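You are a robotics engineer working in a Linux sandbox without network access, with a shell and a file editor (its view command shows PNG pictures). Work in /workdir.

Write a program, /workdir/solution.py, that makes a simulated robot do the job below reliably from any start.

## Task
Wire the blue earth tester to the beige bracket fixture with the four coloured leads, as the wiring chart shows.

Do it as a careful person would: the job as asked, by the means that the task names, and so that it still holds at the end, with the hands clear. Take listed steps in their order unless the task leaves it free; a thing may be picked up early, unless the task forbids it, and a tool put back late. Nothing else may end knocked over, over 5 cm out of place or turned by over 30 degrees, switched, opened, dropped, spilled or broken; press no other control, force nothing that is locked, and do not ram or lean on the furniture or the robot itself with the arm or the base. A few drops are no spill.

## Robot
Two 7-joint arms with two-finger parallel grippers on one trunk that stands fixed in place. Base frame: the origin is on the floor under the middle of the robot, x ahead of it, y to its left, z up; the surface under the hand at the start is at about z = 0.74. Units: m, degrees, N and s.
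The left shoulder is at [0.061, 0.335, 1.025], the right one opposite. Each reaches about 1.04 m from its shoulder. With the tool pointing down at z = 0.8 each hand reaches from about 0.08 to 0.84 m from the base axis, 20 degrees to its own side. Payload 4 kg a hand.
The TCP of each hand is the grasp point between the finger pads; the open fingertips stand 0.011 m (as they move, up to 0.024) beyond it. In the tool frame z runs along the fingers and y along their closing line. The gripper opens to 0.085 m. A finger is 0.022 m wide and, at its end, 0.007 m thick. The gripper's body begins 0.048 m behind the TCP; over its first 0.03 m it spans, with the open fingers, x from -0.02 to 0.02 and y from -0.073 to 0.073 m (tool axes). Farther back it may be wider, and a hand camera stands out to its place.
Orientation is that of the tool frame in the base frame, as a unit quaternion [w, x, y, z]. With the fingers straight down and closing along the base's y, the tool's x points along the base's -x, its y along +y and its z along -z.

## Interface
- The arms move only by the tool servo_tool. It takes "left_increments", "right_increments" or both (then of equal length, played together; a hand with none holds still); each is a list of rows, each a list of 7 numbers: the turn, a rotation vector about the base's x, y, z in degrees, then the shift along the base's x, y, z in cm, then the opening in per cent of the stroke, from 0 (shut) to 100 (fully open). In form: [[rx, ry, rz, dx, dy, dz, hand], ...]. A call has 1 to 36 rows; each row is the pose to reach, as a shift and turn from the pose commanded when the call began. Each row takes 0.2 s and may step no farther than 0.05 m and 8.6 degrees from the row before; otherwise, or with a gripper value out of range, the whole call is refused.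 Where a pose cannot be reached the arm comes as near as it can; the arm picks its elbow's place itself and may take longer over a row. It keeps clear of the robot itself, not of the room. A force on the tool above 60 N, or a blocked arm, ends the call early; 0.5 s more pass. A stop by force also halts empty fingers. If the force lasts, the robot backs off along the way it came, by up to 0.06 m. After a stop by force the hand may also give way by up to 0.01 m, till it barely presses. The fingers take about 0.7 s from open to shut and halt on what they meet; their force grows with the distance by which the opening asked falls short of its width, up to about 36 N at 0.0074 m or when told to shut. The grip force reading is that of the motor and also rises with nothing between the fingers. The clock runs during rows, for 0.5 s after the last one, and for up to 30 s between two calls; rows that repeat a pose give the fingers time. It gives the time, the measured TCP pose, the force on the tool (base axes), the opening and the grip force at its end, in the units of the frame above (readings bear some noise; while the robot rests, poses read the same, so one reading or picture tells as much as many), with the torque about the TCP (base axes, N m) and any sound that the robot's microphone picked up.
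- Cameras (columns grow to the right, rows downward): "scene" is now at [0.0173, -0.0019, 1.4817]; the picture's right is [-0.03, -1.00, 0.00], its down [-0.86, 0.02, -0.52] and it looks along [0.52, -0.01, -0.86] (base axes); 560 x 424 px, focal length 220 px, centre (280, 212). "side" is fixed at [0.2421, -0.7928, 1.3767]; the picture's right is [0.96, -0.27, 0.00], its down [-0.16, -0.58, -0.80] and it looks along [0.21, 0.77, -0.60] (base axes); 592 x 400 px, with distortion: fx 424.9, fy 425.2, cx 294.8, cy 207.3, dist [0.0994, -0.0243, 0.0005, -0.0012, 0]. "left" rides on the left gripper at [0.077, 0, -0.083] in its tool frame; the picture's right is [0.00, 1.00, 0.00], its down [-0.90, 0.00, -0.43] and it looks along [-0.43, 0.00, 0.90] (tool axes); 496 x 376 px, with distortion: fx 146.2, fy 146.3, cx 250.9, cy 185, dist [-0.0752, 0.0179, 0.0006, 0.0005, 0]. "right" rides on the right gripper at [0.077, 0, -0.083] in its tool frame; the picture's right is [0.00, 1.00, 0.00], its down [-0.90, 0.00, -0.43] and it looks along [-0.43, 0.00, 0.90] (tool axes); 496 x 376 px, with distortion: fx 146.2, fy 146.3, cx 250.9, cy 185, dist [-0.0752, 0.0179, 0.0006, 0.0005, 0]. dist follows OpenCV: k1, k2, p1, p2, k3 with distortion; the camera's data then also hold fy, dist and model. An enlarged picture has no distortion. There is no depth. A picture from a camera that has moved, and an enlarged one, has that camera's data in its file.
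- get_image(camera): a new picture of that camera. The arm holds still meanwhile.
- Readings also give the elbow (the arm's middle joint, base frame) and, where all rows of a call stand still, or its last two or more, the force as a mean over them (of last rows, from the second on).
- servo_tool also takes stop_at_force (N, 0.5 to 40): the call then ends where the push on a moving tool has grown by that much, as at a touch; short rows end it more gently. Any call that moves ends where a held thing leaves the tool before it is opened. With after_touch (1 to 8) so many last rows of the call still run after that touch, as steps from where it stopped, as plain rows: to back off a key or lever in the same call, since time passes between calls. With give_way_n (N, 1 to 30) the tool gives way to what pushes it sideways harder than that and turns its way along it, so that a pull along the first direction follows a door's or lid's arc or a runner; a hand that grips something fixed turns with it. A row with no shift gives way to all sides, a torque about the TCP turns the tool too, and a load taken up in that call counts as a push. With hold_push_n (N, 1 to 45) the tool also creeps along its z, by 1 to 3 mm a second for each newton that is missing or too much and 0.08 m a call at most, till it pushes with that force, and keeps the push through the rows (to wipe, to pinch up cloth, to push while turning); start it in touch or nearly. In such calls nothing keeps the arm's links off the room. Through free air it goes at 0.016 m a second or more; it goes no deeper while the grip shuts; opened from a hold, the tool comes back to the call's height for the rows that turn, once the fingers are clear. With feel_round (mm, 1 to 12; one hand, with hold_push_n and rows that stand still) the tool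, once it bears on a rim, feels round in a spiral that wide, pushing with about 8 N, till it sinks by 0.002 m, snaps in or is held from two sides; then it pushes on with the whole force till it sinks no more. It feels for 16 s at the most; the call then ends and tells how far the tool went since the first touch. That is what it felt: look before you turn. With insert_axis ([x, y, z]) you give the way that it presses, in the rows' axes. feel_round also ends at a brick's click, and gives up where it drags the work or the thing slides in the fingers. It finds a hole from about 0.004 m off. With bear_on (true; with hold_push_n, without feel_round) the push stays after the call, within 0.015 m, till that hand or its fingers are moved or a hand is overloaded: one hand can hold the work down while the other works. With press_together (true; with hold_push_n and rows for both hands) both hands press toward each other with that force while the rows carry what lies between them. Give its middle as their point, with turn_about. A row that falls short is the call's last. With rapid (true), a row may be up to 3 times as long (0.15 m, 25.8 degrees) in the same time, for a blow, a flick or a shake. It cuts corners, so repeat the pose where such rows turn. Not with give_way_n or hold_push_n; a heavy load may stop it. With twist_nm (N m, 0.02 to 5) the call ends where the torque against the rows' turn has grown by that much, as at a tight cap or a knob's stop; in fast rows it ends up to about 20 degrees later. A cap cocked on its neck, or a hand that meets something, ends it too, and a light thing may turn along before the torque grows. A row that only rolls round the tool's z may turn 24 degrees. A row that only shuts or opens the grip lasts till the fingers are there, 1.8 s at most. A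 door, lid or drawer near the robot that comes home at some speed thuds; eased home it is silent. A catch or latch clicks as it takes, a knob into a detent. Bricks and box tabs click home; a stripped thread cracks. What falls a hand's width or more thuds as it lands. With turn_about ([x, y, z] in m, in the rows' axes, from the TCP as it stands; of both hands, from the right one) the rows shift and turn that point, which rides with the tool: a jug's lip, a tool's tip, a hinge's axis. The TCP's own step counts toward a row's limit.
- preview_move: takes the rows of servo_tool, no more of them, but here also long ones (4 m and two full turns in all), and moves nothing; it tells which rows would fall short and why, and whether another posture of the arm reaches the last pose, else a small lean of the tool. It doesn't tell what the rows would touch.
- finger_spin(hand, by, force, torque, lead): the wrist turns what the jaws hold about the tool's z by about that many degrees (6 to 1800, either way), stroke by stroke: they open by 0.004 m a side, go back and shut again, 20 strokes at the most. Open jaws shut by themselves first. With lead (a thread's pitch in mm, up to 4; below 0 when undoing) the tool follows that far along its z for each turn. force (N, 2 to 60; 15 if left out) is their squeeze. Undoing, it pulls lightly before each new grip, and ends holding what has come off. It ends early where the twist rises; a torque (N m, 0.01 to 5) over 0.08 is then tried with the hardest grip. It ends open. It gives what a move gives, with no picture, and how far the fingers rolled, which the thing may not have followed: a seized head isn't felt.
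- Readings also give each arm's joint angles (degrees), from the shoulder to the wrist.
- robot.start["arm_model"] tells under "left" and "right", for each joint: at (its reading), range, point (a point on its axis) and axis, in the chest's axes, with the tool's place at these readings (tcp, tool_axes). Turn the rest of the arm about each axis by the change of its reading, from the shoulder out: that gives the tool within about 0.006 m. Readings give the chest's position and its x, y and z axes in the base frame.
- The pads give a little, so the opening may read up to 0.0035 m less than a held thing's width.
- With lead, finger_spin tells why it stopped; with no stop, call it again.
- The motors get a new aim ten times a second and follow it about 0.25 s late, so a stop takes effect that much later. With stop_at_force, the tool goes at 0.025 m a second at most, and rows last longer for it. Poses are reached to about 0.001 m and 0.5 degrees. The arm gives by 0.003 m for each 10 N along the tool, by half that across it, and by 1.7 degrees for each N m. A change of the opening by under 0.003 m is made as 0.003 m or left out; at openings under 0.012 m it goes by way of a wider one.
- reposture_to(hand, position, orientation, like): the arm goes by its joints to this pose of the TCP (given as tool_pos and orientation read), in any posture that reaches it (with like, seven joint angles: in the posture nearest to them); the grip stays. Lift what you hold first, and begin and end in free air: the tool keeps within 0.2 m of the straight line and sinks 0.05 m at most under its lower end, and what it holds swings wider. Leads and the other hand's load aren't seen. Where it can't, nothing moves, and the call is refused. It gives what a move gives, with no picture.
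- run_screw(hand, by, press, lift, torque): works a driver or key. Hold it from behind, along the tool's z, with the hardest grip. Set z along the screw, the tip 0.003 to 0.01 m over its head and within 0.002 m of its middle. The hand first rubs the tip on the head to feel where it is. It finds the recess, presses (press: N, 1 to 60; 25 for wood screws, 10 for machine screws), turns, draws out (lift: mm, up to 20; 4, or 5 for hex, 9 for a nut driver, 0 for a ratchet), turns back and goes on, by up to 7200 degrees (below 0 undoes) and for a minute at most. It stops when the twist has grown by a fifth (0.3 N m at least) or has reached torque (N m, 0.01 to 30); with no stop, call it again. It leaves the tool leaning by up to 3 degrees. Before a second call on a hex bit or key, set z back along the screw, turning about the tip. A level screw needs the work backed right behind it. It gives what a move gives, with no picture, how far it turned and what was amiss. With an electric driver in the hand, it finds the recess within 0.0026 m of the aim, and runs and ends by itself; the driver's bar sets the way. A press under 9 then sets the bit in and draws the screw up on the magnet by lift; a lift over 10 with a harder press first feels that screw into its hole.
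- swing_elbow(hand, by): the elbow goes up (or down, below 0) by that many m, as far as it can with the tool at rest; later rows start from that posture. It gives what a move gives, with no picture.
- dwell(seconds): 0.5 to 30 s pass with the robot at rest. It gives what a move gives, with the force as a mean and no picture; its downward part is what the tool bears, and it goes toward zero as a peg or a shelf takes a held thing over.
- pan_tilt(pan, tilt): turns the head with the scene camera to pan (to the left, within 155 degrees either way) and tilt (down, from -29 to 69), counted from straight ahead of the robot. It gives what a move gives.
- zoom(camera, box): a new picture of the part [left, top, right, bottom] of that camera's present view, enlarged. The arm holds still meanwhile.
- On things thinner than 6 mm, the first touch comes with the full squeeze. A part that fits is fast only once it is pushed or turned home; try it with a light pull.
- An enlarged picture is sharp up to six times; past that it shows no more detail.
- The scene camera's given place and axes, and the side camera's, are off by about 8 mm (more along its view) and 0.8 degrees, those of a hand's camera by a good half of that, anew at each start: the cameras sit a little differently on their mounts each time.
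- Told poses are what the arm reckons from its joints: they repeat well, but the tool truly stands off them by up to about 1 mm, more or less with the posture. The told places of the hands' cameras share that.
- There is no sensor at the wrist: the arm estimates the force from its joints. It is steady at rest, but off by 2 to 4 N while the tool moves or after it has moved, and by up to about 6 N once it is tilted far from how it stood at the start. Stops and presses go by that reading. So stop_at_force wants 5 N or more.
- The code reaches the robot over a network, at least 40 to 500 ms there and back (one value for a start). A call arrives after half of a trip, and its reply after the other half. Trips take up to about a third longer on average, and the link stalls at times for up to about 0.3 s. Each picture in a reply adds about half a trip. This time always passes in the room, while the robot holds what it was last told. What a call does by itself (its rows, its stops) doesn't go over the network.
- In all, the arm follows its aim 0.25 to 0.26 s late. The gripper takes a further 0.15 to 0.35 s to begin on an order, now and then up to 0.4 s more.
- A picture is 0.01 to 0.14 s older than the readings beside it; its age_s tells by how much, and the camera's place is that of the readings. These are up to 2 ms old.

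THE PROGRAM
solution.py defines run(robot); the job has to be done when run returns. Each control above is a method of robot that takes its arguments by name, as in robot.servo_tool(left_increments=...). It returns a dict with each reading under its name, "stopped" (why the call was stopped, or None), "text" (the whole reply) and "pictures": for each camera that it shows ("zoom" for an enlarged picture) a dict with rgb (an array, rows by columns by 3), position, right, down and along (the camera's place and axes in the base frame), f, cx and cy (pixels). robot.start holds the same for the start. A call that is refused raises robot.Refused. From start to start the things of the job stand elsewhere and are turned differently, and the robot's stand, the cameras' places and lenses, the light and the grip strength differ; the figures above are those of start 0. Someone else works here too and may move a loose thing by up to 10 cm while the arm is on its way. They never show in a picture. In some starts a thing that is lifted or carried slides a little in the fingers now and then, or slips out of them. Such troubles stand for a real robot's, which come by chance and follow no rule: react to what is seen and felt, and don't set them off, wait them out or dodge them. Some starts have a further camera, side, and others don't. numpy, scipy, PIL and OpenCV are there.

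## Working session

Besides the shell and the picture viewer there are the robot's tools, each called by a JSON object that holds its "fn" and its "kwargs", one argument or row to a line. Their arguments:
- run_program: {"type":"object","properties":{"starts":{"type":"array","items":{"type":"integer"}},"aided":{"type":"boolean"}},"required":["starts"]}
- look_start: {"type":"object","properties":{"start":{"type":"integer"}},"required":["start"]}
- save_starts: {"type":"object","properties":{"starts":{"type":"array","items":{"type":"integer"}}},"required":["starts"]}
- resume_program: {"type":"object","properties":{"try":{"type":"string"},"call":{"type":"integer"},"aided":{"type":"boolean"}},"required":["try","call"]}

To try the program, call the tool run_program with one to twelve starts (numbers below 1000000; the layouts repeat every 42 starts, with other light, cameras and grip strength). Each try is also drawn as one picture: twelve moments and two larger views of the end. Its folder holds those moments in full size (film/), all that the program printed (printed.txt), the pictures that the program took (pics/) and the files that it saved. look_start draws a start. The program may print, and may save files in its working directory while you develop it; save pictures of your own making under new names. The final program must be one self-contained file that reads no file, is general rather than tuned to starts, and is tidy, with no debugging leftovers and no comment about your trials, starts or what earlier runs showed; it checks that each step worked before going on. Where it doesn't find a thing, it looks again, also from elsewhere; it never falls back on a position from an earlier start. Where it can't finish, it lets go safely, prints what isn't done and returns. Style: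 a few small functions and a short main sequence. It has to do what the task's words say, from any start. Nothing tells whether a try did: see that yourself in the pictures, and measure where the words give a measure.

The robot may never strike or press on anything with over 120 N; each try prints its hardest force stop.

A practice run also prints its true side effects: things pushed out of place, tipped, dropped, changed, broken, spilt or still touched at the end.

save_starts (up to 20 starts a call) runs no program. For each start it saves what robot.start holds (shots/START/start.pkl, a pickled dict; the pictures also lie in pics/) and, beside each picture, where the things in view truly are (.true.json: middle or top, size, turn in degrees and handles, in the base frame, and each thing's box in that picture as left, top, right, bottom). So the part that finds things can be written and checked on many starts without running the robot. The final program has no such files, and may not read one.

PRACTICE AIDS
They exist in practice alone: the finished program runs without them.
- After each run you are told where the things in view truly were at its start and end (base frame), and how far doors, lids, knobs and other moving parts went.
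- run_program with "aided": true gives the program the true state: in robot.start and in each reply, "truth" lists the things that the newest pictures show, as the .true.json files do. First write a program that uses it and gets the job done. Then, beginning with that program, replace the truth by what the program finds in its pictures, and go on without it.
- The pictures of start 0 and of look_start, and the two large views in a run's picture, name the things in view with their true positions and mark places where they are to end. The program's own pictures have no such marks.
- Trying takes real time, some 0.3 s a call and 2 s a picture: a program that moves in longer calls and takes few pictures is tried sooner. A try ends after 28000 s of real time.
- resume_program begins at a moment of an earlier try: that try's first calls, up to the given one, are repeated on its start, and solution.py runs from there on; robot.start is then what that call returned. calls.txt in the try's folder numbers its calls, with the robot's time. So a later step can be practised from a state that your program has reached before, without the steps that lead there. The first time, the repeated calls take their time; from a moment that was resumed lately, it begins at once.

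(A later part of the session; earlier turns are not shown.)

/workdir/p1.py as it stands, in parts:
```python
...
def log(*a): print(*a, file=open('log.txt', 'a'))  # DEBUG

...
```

```bash
cd /workdir; python3 - <<'E'
import glob,re,numpy as np
np.set_printoptions(precision=2,suppress=True,linewidth=200)
num=lambda l:[float(x) for x in re.findall(r'-?\d+\.?\d*',l)]
A=[]
for d in sorted(glob.glob('runs/019_*')+glob.glob('runs/02[01]_*')):
    T=open(d+'/log.txt').read().split('\n')
    H=[num(l) for l in T if l.strip().startswith('held')]
    A+=H
    for h in H:
        if abs(h[4]+10)>5 or abs(h[2]-17)>3.5: print(d,h)
A=np.array(A); print(len(A)); print(np.percentile(A,[0,1,10,50,90,99,100],axis=0))
E
grep -A22 "== 480" runs/021_start39/log.txt | head -30;  grep -A8 "green tester 2" runs/021_start39/log.txt
```

```text
runs/019_start13 [-17.3, 0.4, 24.8, -0.2, 9.6, 1.0, 0.0127]
runs/019_start13 [-17.5, -0.1, 24.9, 0.0, 9.6, 1.0, 0.0127]
runs/019_start13 [-15.3, 1.1, 24.1, 0.4, 10.0, 1.0, 0.0124]
runs/019_start13 [-15.3, 1.3, 23.3, 0.3, 10.1, 0.93, 0.0124]
runs/019_start13 [-16.0, -0.0, 23.9, -0.1, 9.7, 1.0, 0.0124]
runs/019_start13 [-15.6, 0.1, 23.8, -0.1, 9.9, 1.0, 0.0124]
runs/019_start13 [-14.7, 0.7, 24.2, 0.3, 9.7, 1.0, 0.0124]
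runs/019_start13 [-14.5, 0.7, 23.6, 0.2, 10.0, 1.0, 0.0124]
runs/019_start13 [-14.2, 1.1, 24.5, 0.5, 10.3, 1.0, 0.0124]
runs/019_start13 [-14.8, 1.1, 23.8, 0.4, 9.9, 1.0, 0.0124]
runs/019_start13 [-15.0, 0.0, 23.8, 0.1, 10.0, 1.0, 0.0124]
runs/019_start13 [-14.8, 0.2, 23.4, 0.2, 10.6, 1.0, 0.0124]
runs/019_start13 [-15.4, 0.6, 24.4, -0.1, 9.2, 1.0, 0.0124]
runs/019_start13 [-15.0, 0.6, 24.3, 0.2, 10.2, 1.0, 0.0124]
runs/019_start13 [-16.3, -0.2, 23.6, -0.1, 10.6, 1.0, 0.0124]
runs/019_start13 [-16.1, 0.2, 23.7, -0.1, 10.2, 1.0, 0.0124]
runs/019_start14 [-16.1, 1.5, 23.1, -0.1, 10.2, 0.97, 0.0124]
runs/019_start14 [-15.5, 1.5, 22.6, -0.3, 10.7, 0.97, 0.0124]
runs/019_start14 [-17.6, 0.5, 24.9, -0.6, 9.5, 1.0, 0.0128]
runs/019_start14 [-18.2, 0.7, 24.9, -0.5, 9.0, 1.0, 0.0128]
runs/019_start14 [-17.7, 0.3, 24.1, -0.5, 9.4, 1.0, 0.0128]
runs/019_start14 [-17.4, 0.9, 24.5, -0.3, 9.2, 1.0, 0.0128]
runs/019_start14 [-15.9, 1.6, 23.4, -0.2, 10.7, 1.0, 0.0124]
runs/019_start14 [-15.7, 1.6, 22.8, -0.2, 10.8, 0.97, 0.0124]
runs/019_start14 [-17.5, -0.6, 24.9, -0.4, 10.0, 1.0, 0.0128]
runs/019_start14 [-17.8, 0.4, 25.1, -0.3, 9.4, 1.0, 0.0128]
runs/019_start14 [-16.3, 1.7, 23.9, 0.2, 10.5, 0.93, 0.0124]
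runs/019_start14 [-16.0, 1.5, 23.2, -0.0, 10.8, 0.96, 0.0124]
runs/019_start14 [-17.7, 0.6, 25.0, -0.5, 9.5, 1.0, 0.0128]
runs/019_start14 [-17.9, 0.3, 24.5, -0.4, 9.3, 1.0, 0.0128]
runs/019_start14 [-16.5, 1.8, 22.8, -0.1, 9.6, 0.96, 0.0124]
runs/019_start14 [-16.4, 1.3, 22.4, -0.2, 9.6, 0.96, 0.0124]
runs/019_start15 [-16.9, 1.6, 23.8, -0.5, 10.2, 1.0, 0.0128]
runs/019_start15 [-17.1, 1.3, 24.0, -0.2, 10.2, 1.0, 0.0128]
runs/019_start15 [-14.4, 0.4, 22.7, 0.2, 10.2, 1.0, 0.0125]
runs/019_start15 [-14.6, 0.3, 22.5, 0.1, 10.1, 0.93, 0.0125]
runs/019_start15 [-15.4, 1.4, 24.4, -0.3, 9.9, 1.0, 0.0125]
runs/019_start15 [-15.0, 1.5, 24.4, -0.4, 10.4, 1.0, 0.0125]
runs/019_start15 [-14.2, 0.0, 23.0, 0.1, 10.6, 0.97, 0.0125]
runs/019_start15 [-14.5, 0.0, 22.9, -0.1, 10.4, 0.97, 0.0125]
runs/019_start15 [-15.6, 0.8, 23.2, 0.2, 10.3, 0.93, 0.0125]
runs/019_start15 [-15.9, 0.4, 23.5, 0.2, 10.4, 0.93, 0.0125]
runs/019_start15 [-16.4, 1.7, 22.9, -0.2, 10.3, 1.0, 0.0125]
runs/019_start15 [-15.9, 1.3, 23.2, -0.3, 10.4, 1.0, 0.0125]
runs/019_start15 [-15.0, 0.2, 24.7, -0.0, 9.6, 1.0, 0.0125]
runs/019_start15 [-15.1, 0.4, 24.5, 0.0, 9.6, 0.96, 0.0125]
runs/019_start15 [-15.7, 1.4, 23.5, -0.5, 10.6, 1.0, 0.0125]
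runs/019_start15 [-15.9, 1.8, 23.7, -0.3, 9.9, 1.0, 0.0125]
runs/019_start2 [-16.7, -0.4, 23.9, 0.3, 9.8, 1.0, 0.0126]
runs/019_start2 [-16.5, -0.7, 24.2, 0.2, 9.9, 1.0, 0.0126]
runs/019_start2 [-15.2, 1.7, 22.8, -0.5, 11.1, 1.0, 0.0129]
runs/019_start2 [-15.4, 1.9, 22.9, -0.2, 10.7, 1.0, 0.0129]
runs/019_start2 [-18.2, 1.9, 24.0, -0.8, 9.5, 0.93, 0.0129]
runs/019_start2 [-18.3, 1.5, 24.5, -0.5, 9.3, 0.93, 0.0129]
runs/019_start2 [-15.6, -0.2, 23.1, 0.3, 6.3, 1.0, 0.0126]
runs/019_start2 [-15.8, -0.7, 23.0, 0.2, 6.0, 1.0, 0.0126]
runs/019_start2 [-16.3, -0.9, 24.8, 0.3, 9.7, 1.0, 0.0129]
runs/019_start2 [-16.2, -0.4, 25.0, 0.3, 9.3, 0.97, 0.0129]
runs/019_start2 [-16.0, -0.6, 25.3, 0.4, 10.6, 1.0, 0.0126]
runs/019_start2 [-15.4, -0.8, 24.8, 0.3, 11.2, 1.0, 0.0126]
runs/019_start2 [-16.7, 1.3, 24.2, -0.5, 10.1, 1.0, 0.0129]
runs/019_start2 [-16.8, 1.7, 24.3, -0.5, 10.6, 1.0, 0.0129]
runs/019_start2 [-15.4, -0.7, 24.7, 0.4, 11.2, 0.99, 0.0126]
runs/019_start2 [-15.5, -0.5, 24.8, 0.3, 10.6, 1.0, 0.0126]
runs/019_start2 [-16.0, 1.2, 23.9, -1.0, 9.6, 1.0, 0.0126]
runs/019_start2 [-14.8, 1.5, 23.8, -0.8, 10.0, 1.0, 0.0126]
runs/019_start20 [-16.3, 0.9, 23.8, -0.2, 10.8, 1.0, 0.0125]
runs/019_start20 [-16.3, 1.1, 24.1, 0.1, 10.8, 1.0, 0.0125]
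runs/019_start20 [-16.0, 0.2, 23.6, 0.4, 10.7, 1.0, 0.0125]
runs/019_start20 [-16.3, 0.1, 23.3, 0.2, 10.7, 1.0, 0.0125]
runs/019_start20 [-17.2, 0.6, 23.7, -0.4, 10.8, 0.97, 0.0127]
runs/019_start20 [-17.4, 0.7, 23.6, -0.2, 10.5, 0.97, 0.0127]
runs/019_start20 [-16.8, 0.2, 23.3, 0.5, 10.6, 0.97, 0.0125]
runs/019_start20 [-16.4, -0.3, 23.1, 0.4, 10.7, 1.0, 0.0125]
runs/019_start20 [-17.8, 0.6, 23.9, -0.4, 10.3, 1.0, 0.0127]
runs/019_start20 [-17.9, 0.5, 23.7, 0.0, 10.3, 1.0, 0.0127]
runs/019_start20 [-17.1, 0.2, 25.4, 0.5, 12.0, 1.0, 0.0125]
runs/019_start20 [-16.5, 0.1, 25.2, 0.2, 12.0, 0.97, 0.0125]
runs/019_start20 [-16.8, 0.4, 23.8, -0.2, 10.1, 1.0, 0.0127]
runs/019_start20 [-17.0, 0.5, 24.0, -0.1, 10.8, 0.99, 0.0127]
runs/019_start20 [-16.9, -0.4, 24.1, 0.4, 10.1, 1.0, 0.0125]
runs/019_start20 [-16.6, 0.1, 24.2, 0.3, 10.8, 1.0, 0.0125]
runs/019_start21 [-15.5, 0.1, 23.5, -0.3, 10.1, 1.0, 0.0125]
runs/019_start21 [-15.6, 0.2, 23.5, -0.0, 9.9, 1.0, 0.0125]
runs/019_start21 [-15.5, -0.5, 23.7, 0.4, 9.5, 1.0, 0.0125]
runs/019_start21 [-15.1, -0.7, 23.2, 0.3, 9.9, 1.0, 0.0125]
runs/019_start21 [-16.0, -0.6, 24.5, 0.2, 10.4, 1.0, 0.0125]
runs/019_start21 [-15.9, -0.6, 23.9, -0.1, 10.3, 1.0, 0.0125]
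runs/019_start21 [-16.0, 0.3, 24.0, -0.3, 9.7, 1.0, 0.0125]
runs/019_start21 [-16.0, -0.5, 24.2, -0.3, 10.0, 1.0, 0.0125]
runs/019_start21 [-16.7, -0.4, 24.3, -0.5, 9.1, 1.0, 0.0127]
runs/019_start21 [-16.4, 0.1, 24.5, -0.3, 9.7, 1.0, 0.0127]
runs/019_start21 [-16.3, -0.7, 24.1, 0.3, 9.4, 1.0, 0.0125]
runs/019_start21 [-15.8, -0.5, 23.6, 0.2, 9.4, 1.0, 0.0125]
runs/019_start21 [-15.5, -0.6, 24.5, 0.3, 8.9, 1.0, 0.0125]
runs/019_start21 [-15.1, -0.7, 24.0, 0.1, 9.6, 1.0, 0.0125]
runs/019_start21 [-14.6, 0.2, 24.4, -0.3, 10.0, 1.0, 0.0125]
runs/019_start21 [-14.4, 0.1, 24.3, -0.3, 10.5, 1.0, 0.0125]
runs/019_start22 [-16.1, 1.0, 23.8, -0.3, 10.5, 0.97, 0.0124]
runs/019_start22 [-16.6, 0.9, 23.6, -0.3, 10.8, 0.93, 0.0124]
runs/019_start22 [-15.5, -0.1, 24.0, 0.3, 10.7, 1.0, 0.0124]
runs/019_start22 [-15.3, -0.3, 24.2, 0.1, 10.4, 1.0, 0.0124]
runs/019_start22 [-16.7, -0.6, 24.3, -0.2, 10.1, 1.0, 0.0124]
runs/019_start22 [-16.9, -0.2, 24.5, 0.0, 10.2, 1.0, 0.0124]
runs/019_start22 [-17.4, 0.5, 23.3, -0.5, 10.8, 0.93, 0.0127]
runs/019_start22 [-17.3, 0.5, 23.9, -0.4, 11.0, 1.0, 0.0127]
runs/019_start22 [-16.7, -0.2, 24.0, 0.3, 10.1, 1.0, 0.0124]
runs/019_start22 [-16.5, -0.0, 24.3, 0.1, 9.9, 1.0, 0.0124]
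runs/019_start22 [-16.5, 0.8, 23.4, -0.5, 9.9, 1.0, 0.0124]
runs/019_start22 [-16.4, 0.5, 23.6, -0.2, 9.9, 1.0, 0.0124]
runs/019_start22 [-17.2, 0.7, 23.5, -0.4, 10.7, 1.0, 0.0127]
runs/019_start22 [-16.9, 0.7, 23.1, -0.2, 10.4, 1.0, 0.0127]
runs/019_start22 [-16.5, -0.2, 24.9, 0.5, 9.8, 1.0, 0.0124]
runs/019_start22 [-16.4, -0.3, 24.6, 0.3, 9.9, 1.0, 0.0124]
runs/019_start23 [-18.7, -0.7, 24.4, -0.3, 9.7, 1.0, 0.0129]
runs/019_start23 [-18.4, -0.1, 24.7, -0.1, 9.7, 1.0, 0.0129]
runs/019_start23 [-17.1, 0.4, 23.9, 0.4, 10.3, 1.0, 0.0123]
runs/019_start23 [-16.6, -0.2, 23.5, 0.2, 10.4, 1.0, 0.0123]
runs/019_start23 [-16.6, -0.2, 23.3, -0.3, 10.5, 1.0, 0.0123]
runs/019_start23 [-16.6, -0.5, 23.2, -0.1, 10.4, 1.0, 0.0123]
runs/019_start23 [-16.7, 0.3, 23.9, 0.5, 10.2, 1.0, 0.0123]
runs/019_start23 [-16.0, 0.1, 24.0, 0.3, 10.5, 1.0, 0.0123]
runs/019_start23 [-17.0, 0.3, 23.6, 0.2, 10.5, 1.0, 0.0123]
runs/019_start23 [-16.9, -0.5, 22.9, 0.1, 10.5, 1.0, 0.0123]
runs/019_start23 [-16.9, -0.3, 24.4, -0.3, 10.3, 1.0, 0.0123]
runs/019_start23 [-17.0, -0.5, 24.1, -0.2, 10.3, 1.0, 0.0123]
runs/019_start23 [-16.7, -0.3, 23.3, 0.1, 9.0, 1.0, 0.0123]
runs/019_start23 [-16.5, 0.1, 23.0, 0.2, 9.7, 1.0, 0.0123]
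runs/019_start23 [-15.9, -0.1, 24.5, -0.2, 10.0, 1.0, 0.0123]
runs/019_start23 [-16.2, 0.1, 23.9, -0.1, 9.9, 1.0, 0.0123]
runs/019_start3 [-16.4, 0.7, 23.2, -0.0, 10.6, 1.0, 0.0125]
runs/019_start3 [-16.8, 0.8, 23.2, 0.1, 10.4, 1.0, 0.0125]
runs/019_start3 [-15.2, -1.0, 24.8, 0.8, 9.9, 1.0, 0.0125]
runs/019_start3 [-15.6, -0.5, 24.4, 0.7, 9.7, 1.0, 0.0125]
runs/019_start3 [-15.8, 0.7, 24.4, 0.0, 10.5, 1.0, 0.0125]
runs/019_start3 [-16.3, 0.7, 24.4, -0.0, 10.3, 1.0, 0.0125]
runs/019_start3 [-15.4, -0.8, 24.1, 0.7, 9.9, 1.0, 0.0125]
runs/019_start3 [-15.2, -0.5, 23.8, 0.6, 9.9, 1.0, 0.0125]
runs/019_start3 [-16.5, -0.7, 24.4, 0.5, 10.1, 1.0, 0.0125]
runs/019_start3 [-16.4, -0.7, 24.5, 0.5, 9.9, 1.0, 0.0125]
runs/019_start3 [-17.2, 0.6, 23.9, -0.2, 10.4, 1.0, 0.0127]
runs/019_start3 [-17.3, 0.4, 23.9, -0.1, 10.3, 1.0, 0.0127]
runs/019_start3 [-16.0, -0.5, 24.8, 0.6, 8.6, 1.0, 0.0125]
runs/019_start3 [-15.4, -0.6, 24.3, 0.6, 8.5, 1.0, 0.0125]
runs/019_start3 [-16.7, 0.9, 24.1, -0.3, 10.5, 1.0, 0.0125]
runs/019_start3 [-17.0, 0.7, 23.6, -0.2, 10.3, 1.0, 0.0125]
runs/019_start5 [-15.9, -0.3, 22.9, -0.5, 10.9, 0.93, 0.0125]
runs/019_start5 [-16.2, -0.6, 22.8, -0.2, 11.6, 1.0, 0.0125]
runs/019_start5 [-16.0, -0.4, 24.1, 0.2, 10.0, 0.99, 0.0125]
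runs/019_start5 [-16.2, -0.7, 24.2, -0.0, 10.1, 0.99, 0.0125]
runs/019_start5 [-17.3, -0.7, 25.5, 0.1, 10.1, 1.0, 0.0127]
runs/019_start5 [-17.3, -0.8, 25.0, 0.1, 9.6, 1.0, 0.0127]
runs/019_start5 [-16.6, -0.3, 24.6, -0.7, 10.6, 0.97, 0.0125]
runs/019_start5 [-16.4, -0.8, 24.2, -0.6, 11.1, 0.93, 0.0125]
runs/019_start5 [-16.4, -0.4, 23.0, -0.6, 10.8, 1.0, 0.0125]
runs/019_start5 [-16.4, -0.8, 22.9, -0.5, 10.8, 1.0, 0.0125]
runs/019_start5 [-15.9, -0.8, 24.5, -0.0, 9.4, 1.0, 0.0127]
runs/019_start5 [-16.5, -0.7, 24.2, -0.1, 9.6, 1.0, 0.0127]
runs/019_start5 [-16.0, -0.4, 23.1, -0.3, 10.1, 1.0, 0.0125]
runs/019_start5 [-16.4, -0.5, 23.3, -0.2, 10.4, 1.0, 0.0125]
runs/019_start5 [-16.4, -0.6, 24.5, 0.0, 10.2, 0.98, 0.0125]
runs/019_start5 [-15.9, -0.1, 24.8, -0.1, 10.5, 0.97, 0.0125]
runs/019_start8 [-15.1, 2.8, 23.3, -0.0, 10.4, 1.0, 0.0125]
runs/019_start8 [-16.0, 2.7, 21.7, -0.2, 7.0, 1.0, 0.0125]
runs/019_start8 [-16.7, 0.3, 23.1, -0.4, 11.3, 0.93, 0.0125]
runs/019_start8 [-17.1, 0.2, 22.7, -0.2, 11.1, 0.93, 0.0125]
runs/019_start8 [-15.7, 2.7, 22.7, -0.3, 7.2, 1.0, 0.0125]
runs/019_start8 [-15.7, 2.6, 22.9, -0.2, 7.7, 1.0, 0.0125]
runs/019_start8 [-16.4, -0.2, 23.5, -0.3, 11.5, 0.93, 0.0125]
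runs/019_start8 [-16.6, -0.1, 22.8, -0.4, 11.3, 0.93, 0.0125]
runs/019_start8 [-15.3, 2.6, 22.1, -0.0, 10.0, 1.0, 0.0125]
runs/019_start8 [-14.7, 2.4, 22.2, -0.3, 10.5, 1.0, 0.0125]
runs/019_start8 [-17.8, -0.0, 22.5, -0.6, 9.8, 1.0, 0.0125]
runs/019_start8 [-17.2, 0.2, 22.6, -0.5, 9.8, 1.0, 0.0125]
runs/019_start8 [-17.9, -0.3, 22.8, -0.2, 9.6, 0.99, 0.0129]
runs/019_start8 [-17.7, 0.1, 22.7, -0.1, 9.7, 0.99, 0.0129]
runs/019_start8 [-15.4, 2.1, 23.3, -0.3, 10.5, 0.99, 0.0125]
runs/019_start8 [-15.6, 2.3, 23.0, -0.4, 10.4, 0.99, 0.0125]
runs/020_start24 [-15.4, 0.8, 24.6, 0.1, 10.1, 1.0, 0.0124]
runs/020_start24 [-15.3, 0.9, 24.8, 0.2, 10.1, 1.0, 0.0124]
runs/020_start24 [-16.4, -0.7, 24.7, -0.6, 14.7, 1.0, 0.0124]
runs/020_start24 [-16.7, -0.1, 24.1, -0.3, 14.6, 1.0, 0.0124]
runs/020_start24 [-16.9, -0.4, 23.2, -0.6, 10.1, 0.97, 0.0124]
runs/020_start24 [-16.8, -0.3, 23.0, -0.5, 10.2, 0.97, 0.0124]
runs/020_start24 [-16.9, 0.5, 24.5, 0.1, 10.1, 1.0, 0.0124]
runs/020_start24 [-16.8, 0.9, 24.3, 0.0, 10.6, 1.0, 0.0124]
runs/020_start24 [-15.9, 1.0, 24.0, 0.4, 9.5, 1.0, 0.0124]
runs/020_start24 [-16.0, 0.6, 24.1, 0.1, 10.1, 1.0, 0.0124]
runs/020_start24 [-15.9, -0.3, 23.4, -0.6, 10.2, 1.0, 0.0128]
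runs/020_start24 [-15.8, -0.3, 23.2, -0.5, 10.9, 0.97, 0.0128]
runs/020_start24 [-17.0, -0.5, 24.2, -0.8, 10.3, 1.0, 0.0128]
runs/020_start24 [-16.9, -0.7, 24.1, -0.6, 9.7, 1.0, 0.0128]
runs/020_start24 [-15.0, 1.2, 25.3, 0.4, 9.6, 1.0, 0.0124]
runs/020_start24 [-14.9, 1.0, 24.4, 0.1, 10.5, 1.0, 0.0124]
runs/020_start25 [-18.0, 0.9, 23.4, -0.6, 10.2, 1.0, 0.0128]
runs/020_start25 [-18.6, 1.3, 23.6, -0.3, 9.5, 1.0, 0.0128]
runs/020_start25 [-14.4, 0.6, 23.6, 0.4, 10.5, 1.0, 0.0124]
runs/020_start25 [-14.0, 0.6, 23.5, 0.1, 11.0, 1.0, 0.0124]
runs/020_start25 [-18.3, 1.0, 23.2, -0.4, 9.8, 0.97, 0.0128]
runs/020_start25 [-18.4, 1.5, 23.6, -0.3, 9.9, 0.97, 0.0128]
runs/020_start25 [-14.9, 0.9, 24.6, 0.3, 10.2, 1.0, 0.0124]
runs/020_start25 [-14.8, 0.9, 23.9, 0.3, 10.5, 1.0, 0.0124]
runs/020_start25 [-15.2, 0.7, 23.2, 0.2, 9.6, 1.0, 0.0124]
runs/020_start25 [-14.3, 0.9, 23.5, 0.2, 10.3, 1.0, 0.0124]
runs/020_start25 [-16.6, 1.6, 23.9, -0.7, 10.7, 1.0, 0.0124]
runs/020_start25 [-16.6, 1.7, 24.2, -0.5, 10.4, 1.0, 0.0124]
runs/020_start25 [-14.6, 0.6, 24.7, 0.4, 8.7, 0.99, 0.0124]
runs/020_start25 [-14.7, 0.8, 24.0, 0.3, 9.3, 0.98, 0.0124]
runs/020_start25 [-16.4, 1.0, 23.3, -0.6, 11.0, 0.97, 0.0124]
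runs/020_start25 [-16.1, 1.1, 23.4, -0.7, 10.9, 0.98, 0.0124]
runs/020_start26 [-18.5, -0.4, 25.4, -0.4, 8.5, 1.0, 0.0128]
runs/020_start26 [-18.4, -0.1, 25.3, -0.3, 8.8, 1.0, 0.0128]
runs/020_start26 [-14.5, 0.1, 23.6, 0.2, 9.5, 1.0, 0.0125]
runs/020_start26 [-14.2, 0.1, 23.9, 0.0, 10.3, 1.0, 0.0125]
runs/020_start26 [-17.0, -0.3, 24.1, -0.6, 9.9, 1.0, 0.0125]
runs/020_start26 [-17.2, 0.0, 24.3, -0.6, 9.9, 1.0, 0.0125]
runs/020_start26 [-15.2, -0.1, 24.0, 0.0, 9.2, 1.0, 0.0125]
runs/020_start26 [-15.0, 0.0, 24.0, -0.0, 9.4, 1.0, 0.0125]
runs/020_start26 [-15.4, -0.0, 23.6, 0.2, 10.0, 1.0, 0.0125]
runs/020_start26 [-15.2, -0.1, 23.6, 0.1, 10.3, 1.0, 0.0125]
runs/020_start26 [-16.5, -0.1, 24.2, -0.3, 9.7, 1.0, 0.0125]
runs/020_start26 [-16.5, 0.2, 23.8, -0.2, 10.2, 1.0, 0.0125]
runs/020_start26 [-16.7, -0.1, 24.7, -0.2, 9.4, 1.0, 0.0128]
runs/020_start26 [-16.8, -0.2, 24.4, -0.1, 9.7, 1.0, 0.0128]
runs/020_start26 [-15.0, -0.0, 24.5, 0.2, 9.1, 0.99, 0.0125]
runs/020_start26 [-14.3, 0.1, 24.2, 0.1, 9.8, 1.0, 0.0125]
runs/020_start27 [-17.1, 0.3, 22.9, -0.2, 10.1, 1.0, 0.0124]
runs/020_start27 [-17.1, 0.1, 23.1, -0.2, 9.7, 1.0, 0.0124]
runs/020_start27 [-17.5, -0.7, 23.8, 0.0, 10.6, 1.0, 0.0124]
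runs/020_start27 [-17.0, -0.4, 23.8, -0.2, 10.8, 0.93, 0.0124]
runs/020_start27 [-17.1, 0.0, 23.5, -0.2, 13.6, 0.97, 0.0124]
runs/020_start27 [-17.5, 0.3, 23.6, -0.1, 13.8, 0.97, 0.0124]
runs/020_start27 [-16.0, -0.6, 24.1, 0.1, 9.8, 1.0, 0.0124]
runs/020_start27 [-16.1, -0.3, 24.0, -0.0, 10.1, 1.0, 0.0124]
runs/020_start27 [-16.0, -0.1, 23.5, -0.2, 10.6, 1.0, 0.0124]
runs/020_start27 [-16.9, 0.2, 23.2, -0.1, 10.4, 1.0, 0.0124]
runs/020_start27 [-15.8, -0.3, 24.2, 0.1, 9.9, 1.0, 0.0124]
runs/020_start27 [-16.0, -0.7, 23.9, 0.0, 9.8, 1.0, 0.0124]
runs/020_start27 [-16.2, 0.0, 23.1, -0.1, 10.2, 1.0, 0.0124]
runs/020_start27 [-16.6, 0.2, 23.0, -0.1, 10.1, 1.0, 0.0124]
runs/020_start27 [-17.5, -0.5, 23.2, 0.1, 10.7, 0.99, 0.0124]
runs/020_start27 [-17.1, -0.8, 23.5, 0.0, 10.3, 0.99, 0.0124]
runs/020_start28 [-17.8, -0.6, 23.1, 0.4, 9.7, 0.97, 0.0127]
runs/020_start28 [-16.1, -0.8, 23.1, 0.2, 10.2, 0.93, 0.0127]
runs/020_start28 [-16.2, 0.1, 24.1, -0.6, 13.6, 1.0, 0.0123]
runs/020_start28 [-16.5, -0.1, 23.9, -0.3, 13.9, 0.93, 0.0123]
runs/020_start28 [-17.2, -0.6, 23.0, 0.4, 10.1, 0.97, 0.0123]
runs/020_start28 [-17.0, -0.7, 23.0, 0.3, 10.2, 0.93, 0.0123]
< truncated lines 249-349 >
...0.1, 11.0, 1.0, 0.0125]
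runs/020_start34 [-14.7, 1.5, 23.3, -0.0, 10.8, 1.0, 0.0125]
runs/020_start34 [-15.6, 1.6, 22.7, -0.1, 7.0, 1.0, 0.0125]
runs/020_start34 [-16.0, 1.4, 22.8, -0.1, 7.6, 1.0, 0.0125]
runs/020_start34 [-15.2, 0.5, 23.6, -0.4, 10.4, 1.0, 0.0125]
runs/020_start34 [-15.6, 0.5, 22.7, -0.1, 9.3, 0.99, 0.0125]
runs/020_start35 [-19.8, -0.9, 23.4, 0.7, 9.5, 0.93, 0.0129]
runs/020_start35 [-19.9, -2.5, 24.6, 0.6, 8.6, 0.93, 0.0129]
runs/020_start35 [-15.9, -0.2, 24.2, -0.4, 10.4, 1.0, 0.0123]
runs/020_start35 [-15.8, -0.2, 24.5, -0.3, 10.2, 1.0, 0.0123]
runs/020_start35 [-16.9, -2.3, 23.7, 0.6, 10.3, 0.97, 0.0123]
runs/020_start35 [-16.7, -2.4, 23.4, 0.6, 10.6, 0.97, 0.0123]
runs/020_start35 [-16.4, -0.6, 24.1, -0.1, 9.8, 1.0, 0.0123]
runs/020_start35 [-16.0, -0.2, 24.1, -0.0, 10.2, 1.0, 0.0123]
runs/020_start35 [-16.8, -1.9, 23.4, 0.5, 9.5, 1.0, 0.0129]
runs/020_start35 [-16.2, -2.2, 23.3, 0.6, 9.9, 1.0, 0.0129]
runs/020_start35 [-16.3, -0.4, 24.2, -0.2, 10.1, 1.0, 0.0123]
runs/020_start35 [-16.6, -0.4, 24.2, -0.2, 10.2, 1.0, 0.0123]
runs/020_start35 [-16.1, -2.5, 24.8, 0.6, 13.2, 0.95, 0.0123]
runs/020_start35 [-16.6, -2.2, 24.9, 0.6, 12.9, 0.93, 0.0123]
runs/020_start35 [-15.7, -0.7, 24.8, -0.6, 10.1, 0.98, 0.0123]
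runs/020_start35 [-16.2, -0.6, 24.3, -0.5, 10.1, 1.0, 0.0123]
runs/021_start1 [-16.3, 0.1, 23.7, 0.1, 10.3, 1.0, 0.0125]
runs/021_start1 [-15.6, 0.0, 23.7, -0.1, 10.9, 1.0, 0.0125]
runs/021_start1 [-16.3, 0.7, 24.1, -0.7, 11.4, 1.0, 0.0125]
runs/021_start1 [-16.7, 0.5, 24.2, -0.7, 10.7, 1.0, 0.0125]
runs/021_start1 [-16.3, 0.9, 24.0, -0.6, 10.3, 1.0, 0.0127]
runs/021_start1 [-16.3, 1.0, 24.1, -0.5, 9.7, 1.0, 0.0127]
runs/021_start1 [-15.1, 0.2, 24.4, 0.0, 10.6, 1.0, 0.0125]
runs/021_start1 [-15.5, 0.3, 24.3, -0.0, 10.1, 1.0, 0.0125]
runs/021_start1 [-15.8, 0.5, 23.8, -0.1, 9.6, 1.0, 0.0125]
runs/021_start1 [-16.1, 0.3, 23.3, -0.3, 10.0, 1.0, 0.0125]
runs/021_start1 [-17.3, 1.0, 24.9, -0.6, 10.1, 1.0, 0.0127]
runs/021_start1 [-17.2, 0.8, 24.2, -0.5, 10.1, 1.0, 0.0127]
runs/021_start1 [-15.0, 0.2, 25.7, -0.3, 11.4, 0.99, 0.0125]
runs/021_start1 [-14.8, 0.0, 25.1, -0.3, 12.2, 0.97, 0.0125]
runs/021_start1 [-15.6, 0.9, 24.2, -0.8, 10.2, 0.99, 0.0125]
runs/021_start1 [-15.9, 0.8, 23.8, -0.8, 10.5, 1.0, 0.0125]
runs/021_start10 [-16.5, 1.0, 22.5, 0.1, 8.3, 1.0, 0.0124]
runs/021_start10 [-16.7, 0.8, 22.5, -0.0, 8.1, 1.0, 0.0124]
runs/021_start10 [-18.2, 1.4, 24.5, -0.7, 10.4, 1.0, 0.0128]
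runs/021_start10 [-18.4, 1.5, 24.7, -0.6, 9.6, 1.0, 0.0128]
runs/021_start10 [-16.6, 1.1, 23.8, 0.3, 12.9, 0.93, 0.0124]
runs/021_start10 [-17.0, 0.7, 23.9, 0.3, 13.1, 0.93, 0.0124]
runs/021_start10 [-18.2, 1.9, 25.4, -0.5, 10.0, 1.0, 0.0128]
runs/021_start10 [-18.2, 1.8, 25.3, -0.4, 9.9, 1.0, 0.0128]
runs/021_start10 [-17.6, 2.2, 24.9, -0.5, 10.3, 0.97, 0.0128]
runs/021_start10 [-17.7, 1.8, 25.1, -0.3, 10.1, 1.0, 0.0128]
runs/021_start10 [-16.4, 0.7, 24.5, 0.6, 10.3, 1.0, 0.0124]
runs/021_start10 [-16.8, 0.7, 24.5, 0.5, 9.8, 0.97, 0.0124]
runs/021_start10 [-16.1, 0.6, 23.9, 0.3, 9.7, 1.0, 0.0128]
runs/021_start10 [-16.2, 1.1, 23.7, 0.5, 10.0, 1.0, 0.0124]
runs/021_start10 [-16.9, 1.4, 24.6, -1.0, 9.7, 1.0, 0.0124]
runs/021_start10 [-17.3, 1.7, 24.7, -0.5, 9.6, 1.0, 0.0124]
runs/021_start36 [-15.9, 0.1, 23.6, 0.4, 10.2, 0.97, 0.0125]
runs/021_start36 [-15.8, -0.1, 23.7, 0.2, 10.7, 0.93, 0.0125]
runs/021_start36 [-16.1, -0.1, 23.8, -0.2, 9.7, 1.0, 0.0129]
runs/021_start36 [-16.4, -0.3, 23.7, -0.2, 9.3, 1.0, 0.0129]
runs/021_start36 [-16.0, 0.1, 23.3, -0.1, 10.7, 1.0, 0.0125]
runs/021_start36 [-16.2, -0.2, 23.2, 0.1, 11.0, 1.0, 0.0125]
runs/021_start36 [-15.8, 0.1, 23.8, 0.3, 10.1, 1.0, 0.0125]
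runs/021_start36 [-15.7, -0.1, 23.9, 0.2, 10.4, 0.93, 0.0125]
runs/021_start36 [-16.4, -0.1, 24.5, 0.3, 10.0, 1.0, 0.0125]
runs/021_start36 [-15.5, -0.0, 23.9, 0.1, 10.8, 0.93, 0.0125]
runs/021_start36 [-16.0, -0.4, 23.6, -0.3, 9.5, 1.0, 0.0125]
runs/021_start36 [-16.1, -0.1, 23.1, -0.3, 9.7, 1.0, 0.0125]
runs/021_start36 [-17.6, -0.1, 24.5, 0.2, 9.7, 0.96, 0.0129]
runs/021_start36 [-17.5, -0.2, 24.3, 0.2, 9.7, 0.93, 0.0129]
runs/021_start36 [-15.7, -0.5, 24.1, -0.5, 9.8, 0.99, 0.0125]
runs/021_start36 [-16.0, -0.0, 23.8, -0.4, 10.0, 1.0, 0.0125]
runs/021_start37 [-16.2, 0.4, 23.1, 0.1, 10.2, 1.0, 0.0123]
runs/021_start37 [-15.6, 0.1, 22.8, 0.2, 10.5, 0.97, 0.0123]
runs/021_start37 [-16.4, 0.5, 23.9, -0.2, 10.6, 0.97, 0.0123]
runs/021_start37 [-16.6, 0.2, 23.7, -0.2, 10.4, 1.0, 0.0123]
runs/021_start37 [-15.4, 0.1, 23.5, -0.1, 10.6, 1.0, 0.0123]
runs/021_start37 [-15.5, 0.1, 23.5, 0.0, 10.5, 1.0, 0.0123]
runs/021_start37 [-16.1, 0.2, 22.1, 0.1, 10.0, 0.93, 0.0123]
runs/021_start37 [-15.4, 0.3, 21.7, 0.2, 10.8, 0.93, 0.0123]
runs/021_start37 [-15.5, 0.2, 24.3, 0.1, 9.7, 1.0, 0.0123]
runs/021_start37 [-15.3, -0.1, 23.7, 0.0, 9.8, 1.0, 0.0123]
runs/021_start37 [-17.4, 0.2, 23.5, -0.1, 10.1, 1.0, 0.0127]
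runs/021_start37 [-17.2, 0.1, 23.5, -0.1, 9.6, 1.0, 0.0127]
runs/021_start37 [-17.0, 0.2, 24.2, -0.1, 10.2, 1.0, 0.0127]
runs/021_start37 [-16.8, -0.0, 24.3, -0.1, 9.7, 1.0, 0.0127]
runs/021_start37 [-15.7, 0.0, 25.0, 0.3, 8.8, 0.99, 0.0123]
runs/021_start37 [-14.9, 0.4, 24.3, 0.3, 10.1, 0.99, 0.0123]
runs/021_start38 [-17.0, 0.6, 24.0, 0.3, 10.0, 1.0, 0.0123]
runs/021_start38 [-16.7, 0.6, 23.4, 0.0, 10.1, 1.0, 0.0123]
runs/021_start38 [-16.7, 0.4, 23.7, 0.0, 10.4, 1.0, 0.0123]
runs/021_start38 [-16.6, -0.2, 23.9, -0.1, 10.5, 1.0, 0.0123]
runs/021_start38 [-15.9, -0.1, 24.1, -0.2, 10.7, 1.0, 0.0123]
runs/021_start38 [-16.5, -0.3, 24.0, -0.1, 10.7, 1.0, 0.0123]
runs/021_start38 [-15.1, 0.5, 22.9, 0.3, 10.8, 1.0, 0.0123]
runs/021_start38 [-15.4, 0.5, 22.4, 0.1, 10.5, 1.0, 0.0123]
runs/021_start38 [-16.2, 0.6, 23.7, 0.4, 9.8, 1.0, 0.0123]
runs/021_start38 [-15.6, 0.6, 23.7, 0.2, 10.1, 1.0, 0.0123]
runs/021_start38 [-16.6, -0.3, 24.9, -0.6, 10.2, 1.0, 0.0123]
runs/021_start38 [-16.6, -0.3, 24.4, -0.4, 10.3, 1.0, 0.0123]
runs/021_start38 [-18.1, -0.3, 23.8, -0.0, 9.5, 0.99, 0.0127]
runs/021_start38 [-18.5, -0.1, 23.9, 0.1, 9.1, 0.99, 0.0127]
runs/021_start38 [-16.6, 0.8, 23.5, 0.3, 10.4, 1.0, 0.0123]
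runs/021_start38 [-16.4, 0.5, 23.8, 0.2, 10.1, 1.0, 0.0123]
runs/021_start39 [-15.9, -0.1, 24.2, 0.1, 9.9, 1.0, 0.0123]
runs/021_start39 [-16.2, -0.1, 23.9, 0.2, 9.9, 1.0, 0.0123]
runs/021_start39 [-15.0, 0.9, 24.9, 0.0, 10.2, 1.0, 0.0123]
runs/021_start39 [-14.9, 1.1, 24.6, -0.2, 10.3, 1.0, 0.0123]
runs/021_start39 [-16.2, -0.3, 24.1, -0.0, 10.4, 1.0, 0.0128]
runs/021_start39 [-16.8, -0.1, 24.1, 0.0, 9.9, 1.0, 0.0128]
runs/021_start39 [-15.0, 0.9, 23.9, 0.1, 10.4, 1.0, 0.0123]
runs/021_start39 [-14.6, 0.8, 23.2, 0.0, 10.6, 0.97, 0.0123]
runs/021_start39 [-14.6, 1.1, 23.4, 0.0, 8.2, 0.98, 0.0123]
runs/021_start39 [-14.3, 0.9, 23.4, 0.0, 8.4, 1.0, 0.0123]
runs/021_start39 [-15.5, 1.1, 23.8, 0.1, 9.8, 0.97, 0.0123]
runs/021_start39 [-15.1, 0.8, 23.6, 0.1, 10.1, 0.97, 0.0123]
runs/021_start39 [-15.1, -0.6, 24.1, -0.1, 9.8, 1.0, 0.0123]
runs/021_start39 [-15.6, 0.4, 23.4, -0.1, 10.5, 1.0, 0.0123]
runs/021_start39 [-15.4, 1.0, 24.0, 0.1, 10.5, 0.95, 0.0123]
runs/021_start39 [-15.6, 0.9, 23.7, 0.0, 10.4, 0.96, 0.0123]
runs/021_start39 [-15.7, -0.2, 24.5, -0.1, 10.4, 1.0, 0.0123]
runs/021_start39 [-15.6, -0.0, 24.2, 0.1, 10.6, 1.0, 0.0123]
runs/021_start4 [-17.1, 0.3, 24.8, -0.3, 10.6, 1.0, 0.0127]
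runs/021_start4 [-16.6, 0.2, 24.3, -0.3, 10.7, 1.0, 0.0127]
runs/021_start4 [-17.7, -0.0, 24.1, 0.2, 10.2, 1.0, 0.0124]
runs/021_start4 [-17.9, 0.4, 24.2, 0.1, 10.1, 1.0, 0.0124]
runs/021_start4 [-15.9, 0.3, 24.2, -0.1, 11.9, 0.97, 0.0124]
runs/021_start4 [-15.7, 0.2, 24.0, -0.3, 11.0, 1.0, 0.0124]
runs/021_start4 [-16.5, 0.4, 23.7, 0.2, 10.3, 1.0, 0.0124]
runs/021_start4 [-16.6, -0.2, 23.7, 0.1, 10.7, 1.0, 0.0124]
runs/021_start4 [-18.1, 0.3, 24.2, 0.1, 10.1, 1.0, 0.0124]
runs/021_start4 [-17.1, 0.1, 24.4, -0.0, 10.5, 1.0, 0.0124]
runs/021_start4 [-17.7, 0.1, 25.0, -0.4, 9.8, 1.0, 0.0127]
runs/021_start4 [-17.6, 0.2, 24.5, -0.2, 10.1, 1.0, 0.0127]
runs/021_start4 [-16.1, -0.0, 24.3, -0.3, 10.5, 1.0, 0.0124]
runs/021_start4 [-16.6, 0.2, 23.8, -0.4, 10.3, 1.0, 0.0124]
runs/021_start4 [-17.6, 0.8, 25.2, 0.3, 10.0, 1.0, 0.0124]
runs/021_start4 [-17.6, 0.1, 24.8, 0.1, 9.6, 1.0, 0.0124]
runs/021_start40 [-18.5, 0.1, 24.1, -0.3, 10.5, 0.97, 0.0123]
runs/021_start40 [-18.5, 0.5, 23.5, -0.3, 10.5, 0.97, 0.0123]
runs/021_start40 [-15.5, 1.9, 23.9, -0.2, 9.1, 1.0, 0.0123]
runs/021_start40 [-15.2, 1.9, 23.6, -0.2, 9.6, 1.0, 0.0123]
runs/021_start40 [-16.7, 0.9, 23.3, -0.5, 11.2, 0.93, 0.0129]
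runs/021_start40 [-17.5, 0.3, 23.0, -0.4, 10.4, 0.97, 0.0129]
runs/021_start40 [-16.8, 2.0, 24.0, -0.0, 9.3, 0.97, 0.0123]
runs/021_start40 [-16.4, 1.9, 23.5, -0.2, 9.6, 0.97, 0.0123]
runs/021_start40 [-17.8, 0.7, 24.3, -0.4, 10.4, 1.0, 0.0129]
runs/021_start40 [-17.8, 0.6, 23.9, -0.2, 10.1, 1.0, 0.0129]
runs/021_start40 [-16.4, 1.1, 24.1, -0.5, 9.5, 1.0, 0.0123]
runs/021_start40 [-15.6, 1.2, 23.8, -0.4, 9.9, 1.0, 0.0123]
runs/021_start40 [-17.0, 0.2, 23.7, -0.6, 10.9, 1.0, 0.0123]
runs/021_start40 [-16.7, 0.4, 23.2, -0.5, 11.4, 0.99, 0.0123]
runs/021_start40 [-16.3, 2.4, 24.0, 0.0, 9.5, 0.99, 0.0123]
runs/021_start40 [-16.5, 1.8, 23.9, -0.1, 9.2, 0.99, 0.0123]
runs/021_start41 [-17.5, 0.1, 24.5, -0.2, 10.0, 1.0, 0.0129]
runs/021_start41 [-18.1, 0.3, 24.5, -0.0, 9.2, 1.0, 0.0129]
runs/021_start41 [-16.9, -1.4, 23.6, 0.4, 10.0, 0.97, 0.0123]
runs/021_start41 [-16.8, -1.2, 23.2, 0.1, 10.1, 0.97, 0.0123]
runs/021_start41 [-17.7, -0.5, 23.9, 0.3, 9.5, 0.96, 0.0129]
runs/021_start41 [-17.6, -1.1, 23.7, 0.2, 9.5, 0.99, 0.0129]
runs/021_start41 [-17.0, 0.5, 24.9, -0.7, 10.0, 1.0, 0.0123]
runs/021_start41 [-17.2, 0.1, 24.6, -0.4, 10.1, 1.0, 0.0123]
runs/021_start41 [-17.1, -0.1, 24.3, -0.4, 9.9, 1.0, 0.0129]
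runs/021_start41 [-17.1, 0.2, 24.1, -0.2, 10.1, 1.0, 0.0129]
runs/021_start41 [-17.1, -0.7, 23.5, 0.5, 10.3, 0.97, 0.0129]
runs/021_start41 [-16.7, -1.0, 23.5, 0.4, 10.2, 0.97, 0.0129]
runs/021_start41 [-17.2, -1.3, 23.7, 0.4, 9.5, 0.96, 0.0123]
runs/021_start41 [-16.6, -1.0, 23.8, 0.3, 9.9, 0.96, 0.0123]
runs/021_start41 [-16.4, -0.3, 23.8, -0.5, 10.2, 0.98, 0.0123]
runs/021_start41 [-16.0, 0.0, 24.2, -0.3, 9.9, 0.99, 0.0123]
runs/021_start6 [-16.5, -1.3, 24.3, 0.7, 10.3, 1.0, 0.0123]
runs/021_start6 [-16.4, -1.5, 24.0, 0.5, 10.8, 0.97, 0.0123]
runs/021_start6 [-17.2, 1.0, 22.3, -0.3, 10.9, 1.0, 0.0129]
runs/021_start6 [-17.4, 1.4, 22.8, -0.2, 10.1, 0.97, 0.0129]
runs/021_start6 [-16.3, -1.5, 24.0, 0.5, 11.1, 0.97, 0.0123]
runs/021_start6 [-16.8, -1.9, 23.9, 0.5, 10.5, 1.0, 0.0123]
runs/021_start6 [-16.1, 1.3, 23.5, -0.3, 11.0, 1.0, 0.0129]
runs/021_start6 [-16.4, 1.1, 23.7, -0.3, 10.7, 0.97, 0.0129]
runs/021_start6 [-16.2, -1.6, 23.7, 0.6, 10.8, 1.0, 0.0123]
runs/021_start6 [-16.3, -1.8, 24.0, 0.5, 10.7, 0.97, 0.0123]
runs/021_start6 [-17.4, 1.2, 23.8, -0.3, 9.9, 1.0, 0.0129]
runs/021_start6 [-16.9, 1.5, 23.6, -0.3, 9.7, 1.0, 0.0129]
runs/021_start6 [-17.2, 1.6, 24.4, -0.1, 10.2, 1.0, 0.0129]
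runs/021_start6 [-17.5, 1.4, 24.5, 0.2, 10.2, 1.0, 0.0129]
runs/021_start6 [-16.6, -1.5, 25.4, 0.6, 10.7, 1.0, 0.0129]
runs/021_start6 [-16.7, -1.7, 26.1, 0.4, 12.3, 0.99, 0.0129]
runs/021_start7 [-15.9, 1.2, 22.3, 0.3, 8.5, 1.0, 0.0123]
runs/021_start7 [-15.3, 1.4, 21.7, 0.2, 8.8, 1.0, 0.0123]
runs/021_start7 [-16.6, 0.1, 21.8, 0.1, 8.9, 1.0, 0.0123]
runs/021_start7 [-16.4, 0.3, 21.6, 0.1, 8.6, 1.0, 0.0123]
runs/021_start7 [-16.9, 0.0, 24.7, -0.1, 11.8, 0.93, 0.0127]
runs/021_start7 [-17.4, 0.2, 24.8, 0.1, 11.6, 0.93, 0.0127]
runs/021_start7 [-16.0, 1.5, 22.6, 0.4, 11.3, 0.97, 0.0123]
runs/021_start7 [-15.8, 1.5, 22.3, 0.0, 11.2, 0.93, 0.0123]
runs/021_start7 [-15.2, 1.2, 23.3, 0.1, 9.3, 1.0, 0.0123]
runs/021_start7 [-14.6, 1.4, 22.3, 0.1, 10.2, 1.0, 0.0123]
runs/021_start7 [-16.1, 0.5, 23.8, -0.5, 10.2, 1.0, 0.0123]
runs/021_start7 [-16.3, 0.4, 23.7, -0.4, 10.2, 1.0, 0.0123]
runs/021_start7 [-16.7, 0.3, 23.1, -0.1, 9.4, 0.99, 0.0123]
runs/021_start7 [-16.7, 0.5, 22.4, 0.0, 10.1, 1.0, 0.0123]
runs/021_start7 [-15.3, 1.5, 22.5, 0.3, 10.4, 1.0, 0.0123]
runs/021_start7 [-15.0, 1.3, 22.3, 0.1, 10.9, 0.99, 0.0123]
runs/021_start9 [-16.2, -0.9, 23.6, -0.0, 10.8, 0.97, 0.0129]
runs/021_start9 [-16.2, -1.3, 23.9, 0.0, 10.4, 0.97, 0.0129]
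runs/021_start9 [-16.7, -0.6, 23.5, 0.3, 12.3, 0.97, 0.0126]
runs/021_start9 [-17.0, -1.2, 23.4, 0.1, 12.0, 0.97, 0.0126]
runs/021_start9 [-15.6, -1.0, 22.8, 0.2, 11.4, 1.0, 0.0126]
runs/021_start9 [-15.1, -1.6, 22.7, 0.1, 11.3, 1.0, 0.0126]
runs/021_start9 [-16.6, -1.2, 23.5, 0.1, 11.2, 0.97, 0.0126]
runs/021_start9 [-16.5, -1.1, 23.7, -0.0, 11.0, 0.97, 0.0126]
runs/021_start9 [-15.8, -0.9, 23.2, 0.2, 10.4, 1.0, 0.0126]
runs/021_start9 [-16.2, -1.1, 23.3, 0.1, 10.3, 1.0, 0.0126]
runs/021_start9 [-15.8, -1.3, 22.9, -0.0, 11.4, 1.0, 0.0126]
runs/021_start9 [-16.2, -1.1, 22.9, 0.1, 10.9, 1.0, 0.0126]
runs/021_start9 [-15.5, -0.9, 23.2, -0.3, 10.5, 0.99, 0.0126]
runs/021_start9 [-16.0, -1.1, 23.5, -0.0, 10.4, 0.99, 0.0126]
runs/021_start9 [-16.0, -0.8, 23.8, 0.3, 10.5, 0.97, 0.0126]
runs/021_start9 [-15.7, -1.2, 23.5, 0.1, 10.7, 0.99, 0.0126]
564
[[-19.9   -2.5   21.6   -1.     6.     0.93   0.01]
 [-18.5   -2.01  22.03  -0.8    7.66   0.93   0.01]
 [-17.57  -0.8   22.9   -0.5    9.4    0.97   0.01]
 [-16.3    0.1   23.8    0.    10.2    1.     0.01]
 [-15.13   1.4   24.7    0.4   11.     1.     0.01]
 [-14.3    2.4   25.4    0.6   13.35   1.     0.01]
 [-14.     2.8   26.1    0.8   14.7    1.     0.01]]
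== 480 green tester 1 [0.329 0.013 0.746] 70 True 4
      lay left 0.015 roll 0 [ 0.324 -0.001  0.768] 70 [0.318 0.092 0.768] 45
      beside 1.5 80
      width 0.0123 41.7 [-0.6  1.  -0.1] [-0.1 -2.   0.4]
== 517 red tester 0 [0.381 0.084 0.746] 70 True 4
      scene-hand [1.1 3.3 0. ] 0
      fit [0.3822 0.0834 0.7447] [0.403 0.915 0.021] 1.0
      width 0.0123 42.0 [ 0.6 -0.  -0.1] [-0.3  0.5  1.6]
      held [-15.5   1.1  23.8] [0.1 9.8] 0.97 0.0123
      held [-15.1   0.8  23.6] [ 0.1 10.1] 0.97 0.0123
      socket [ 0.   0.1 -0.2]
      touch 0.8 True [-1.7 -0.3  2. ]
      push [ 6.6 -0.1  0.2] [ 2.  1. -2.] False
      push [ 6.6 -0.   0.2] [-4.  2.  1.] False
      push [6.8 0.  0.1] [-7.  2.  2.] False
      push [ 8.4 -0.   0.1] [-7.  1.  1.] False
      push [9.7 0.1 0.1] [-10.  -0.   1.] False
      push [10.1  0.1  0.2] [-12.   0.   2.] False
      push [10.2  0.1 -0.2] [-14.   0.   1.] False
      push [10.9  0.2  0.2] [-18.   1.   2.] False
      push [11.3  0.2  0.1] [-20.   1.   3.] False
      push [11.6  0.2 -0.1] [-22.   2.   3.] False
      push [15.7  0.3 -0. ] [-18.   2.   2.] True
== 671 green tester 2 [0.365 0.054 0.746] 140 True 2
      scene-hand [-6.5  3.7  0. ] 0
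      fit [0.3623 0.0542 0.745 ] [-0.785  0.62  -0.018] 0.95
      width 0.0123 42.1 [-0.2 -0.7 -0.4] [-0.5 -0.6  2.6]
      held [-15.4   1.   24. ] [ 0.1 10.5] 0.95 0.0123
      held [-15.6   0.9  23.7] [ 0.  10.4] 0.96 0.0123
      socket [-0.  -0.1 -0.4]
      touch 1.1 True [-0.3 -0.2  0.1]
      push [5.5 0.2 0.1] [-1.  2.  0.] False
```

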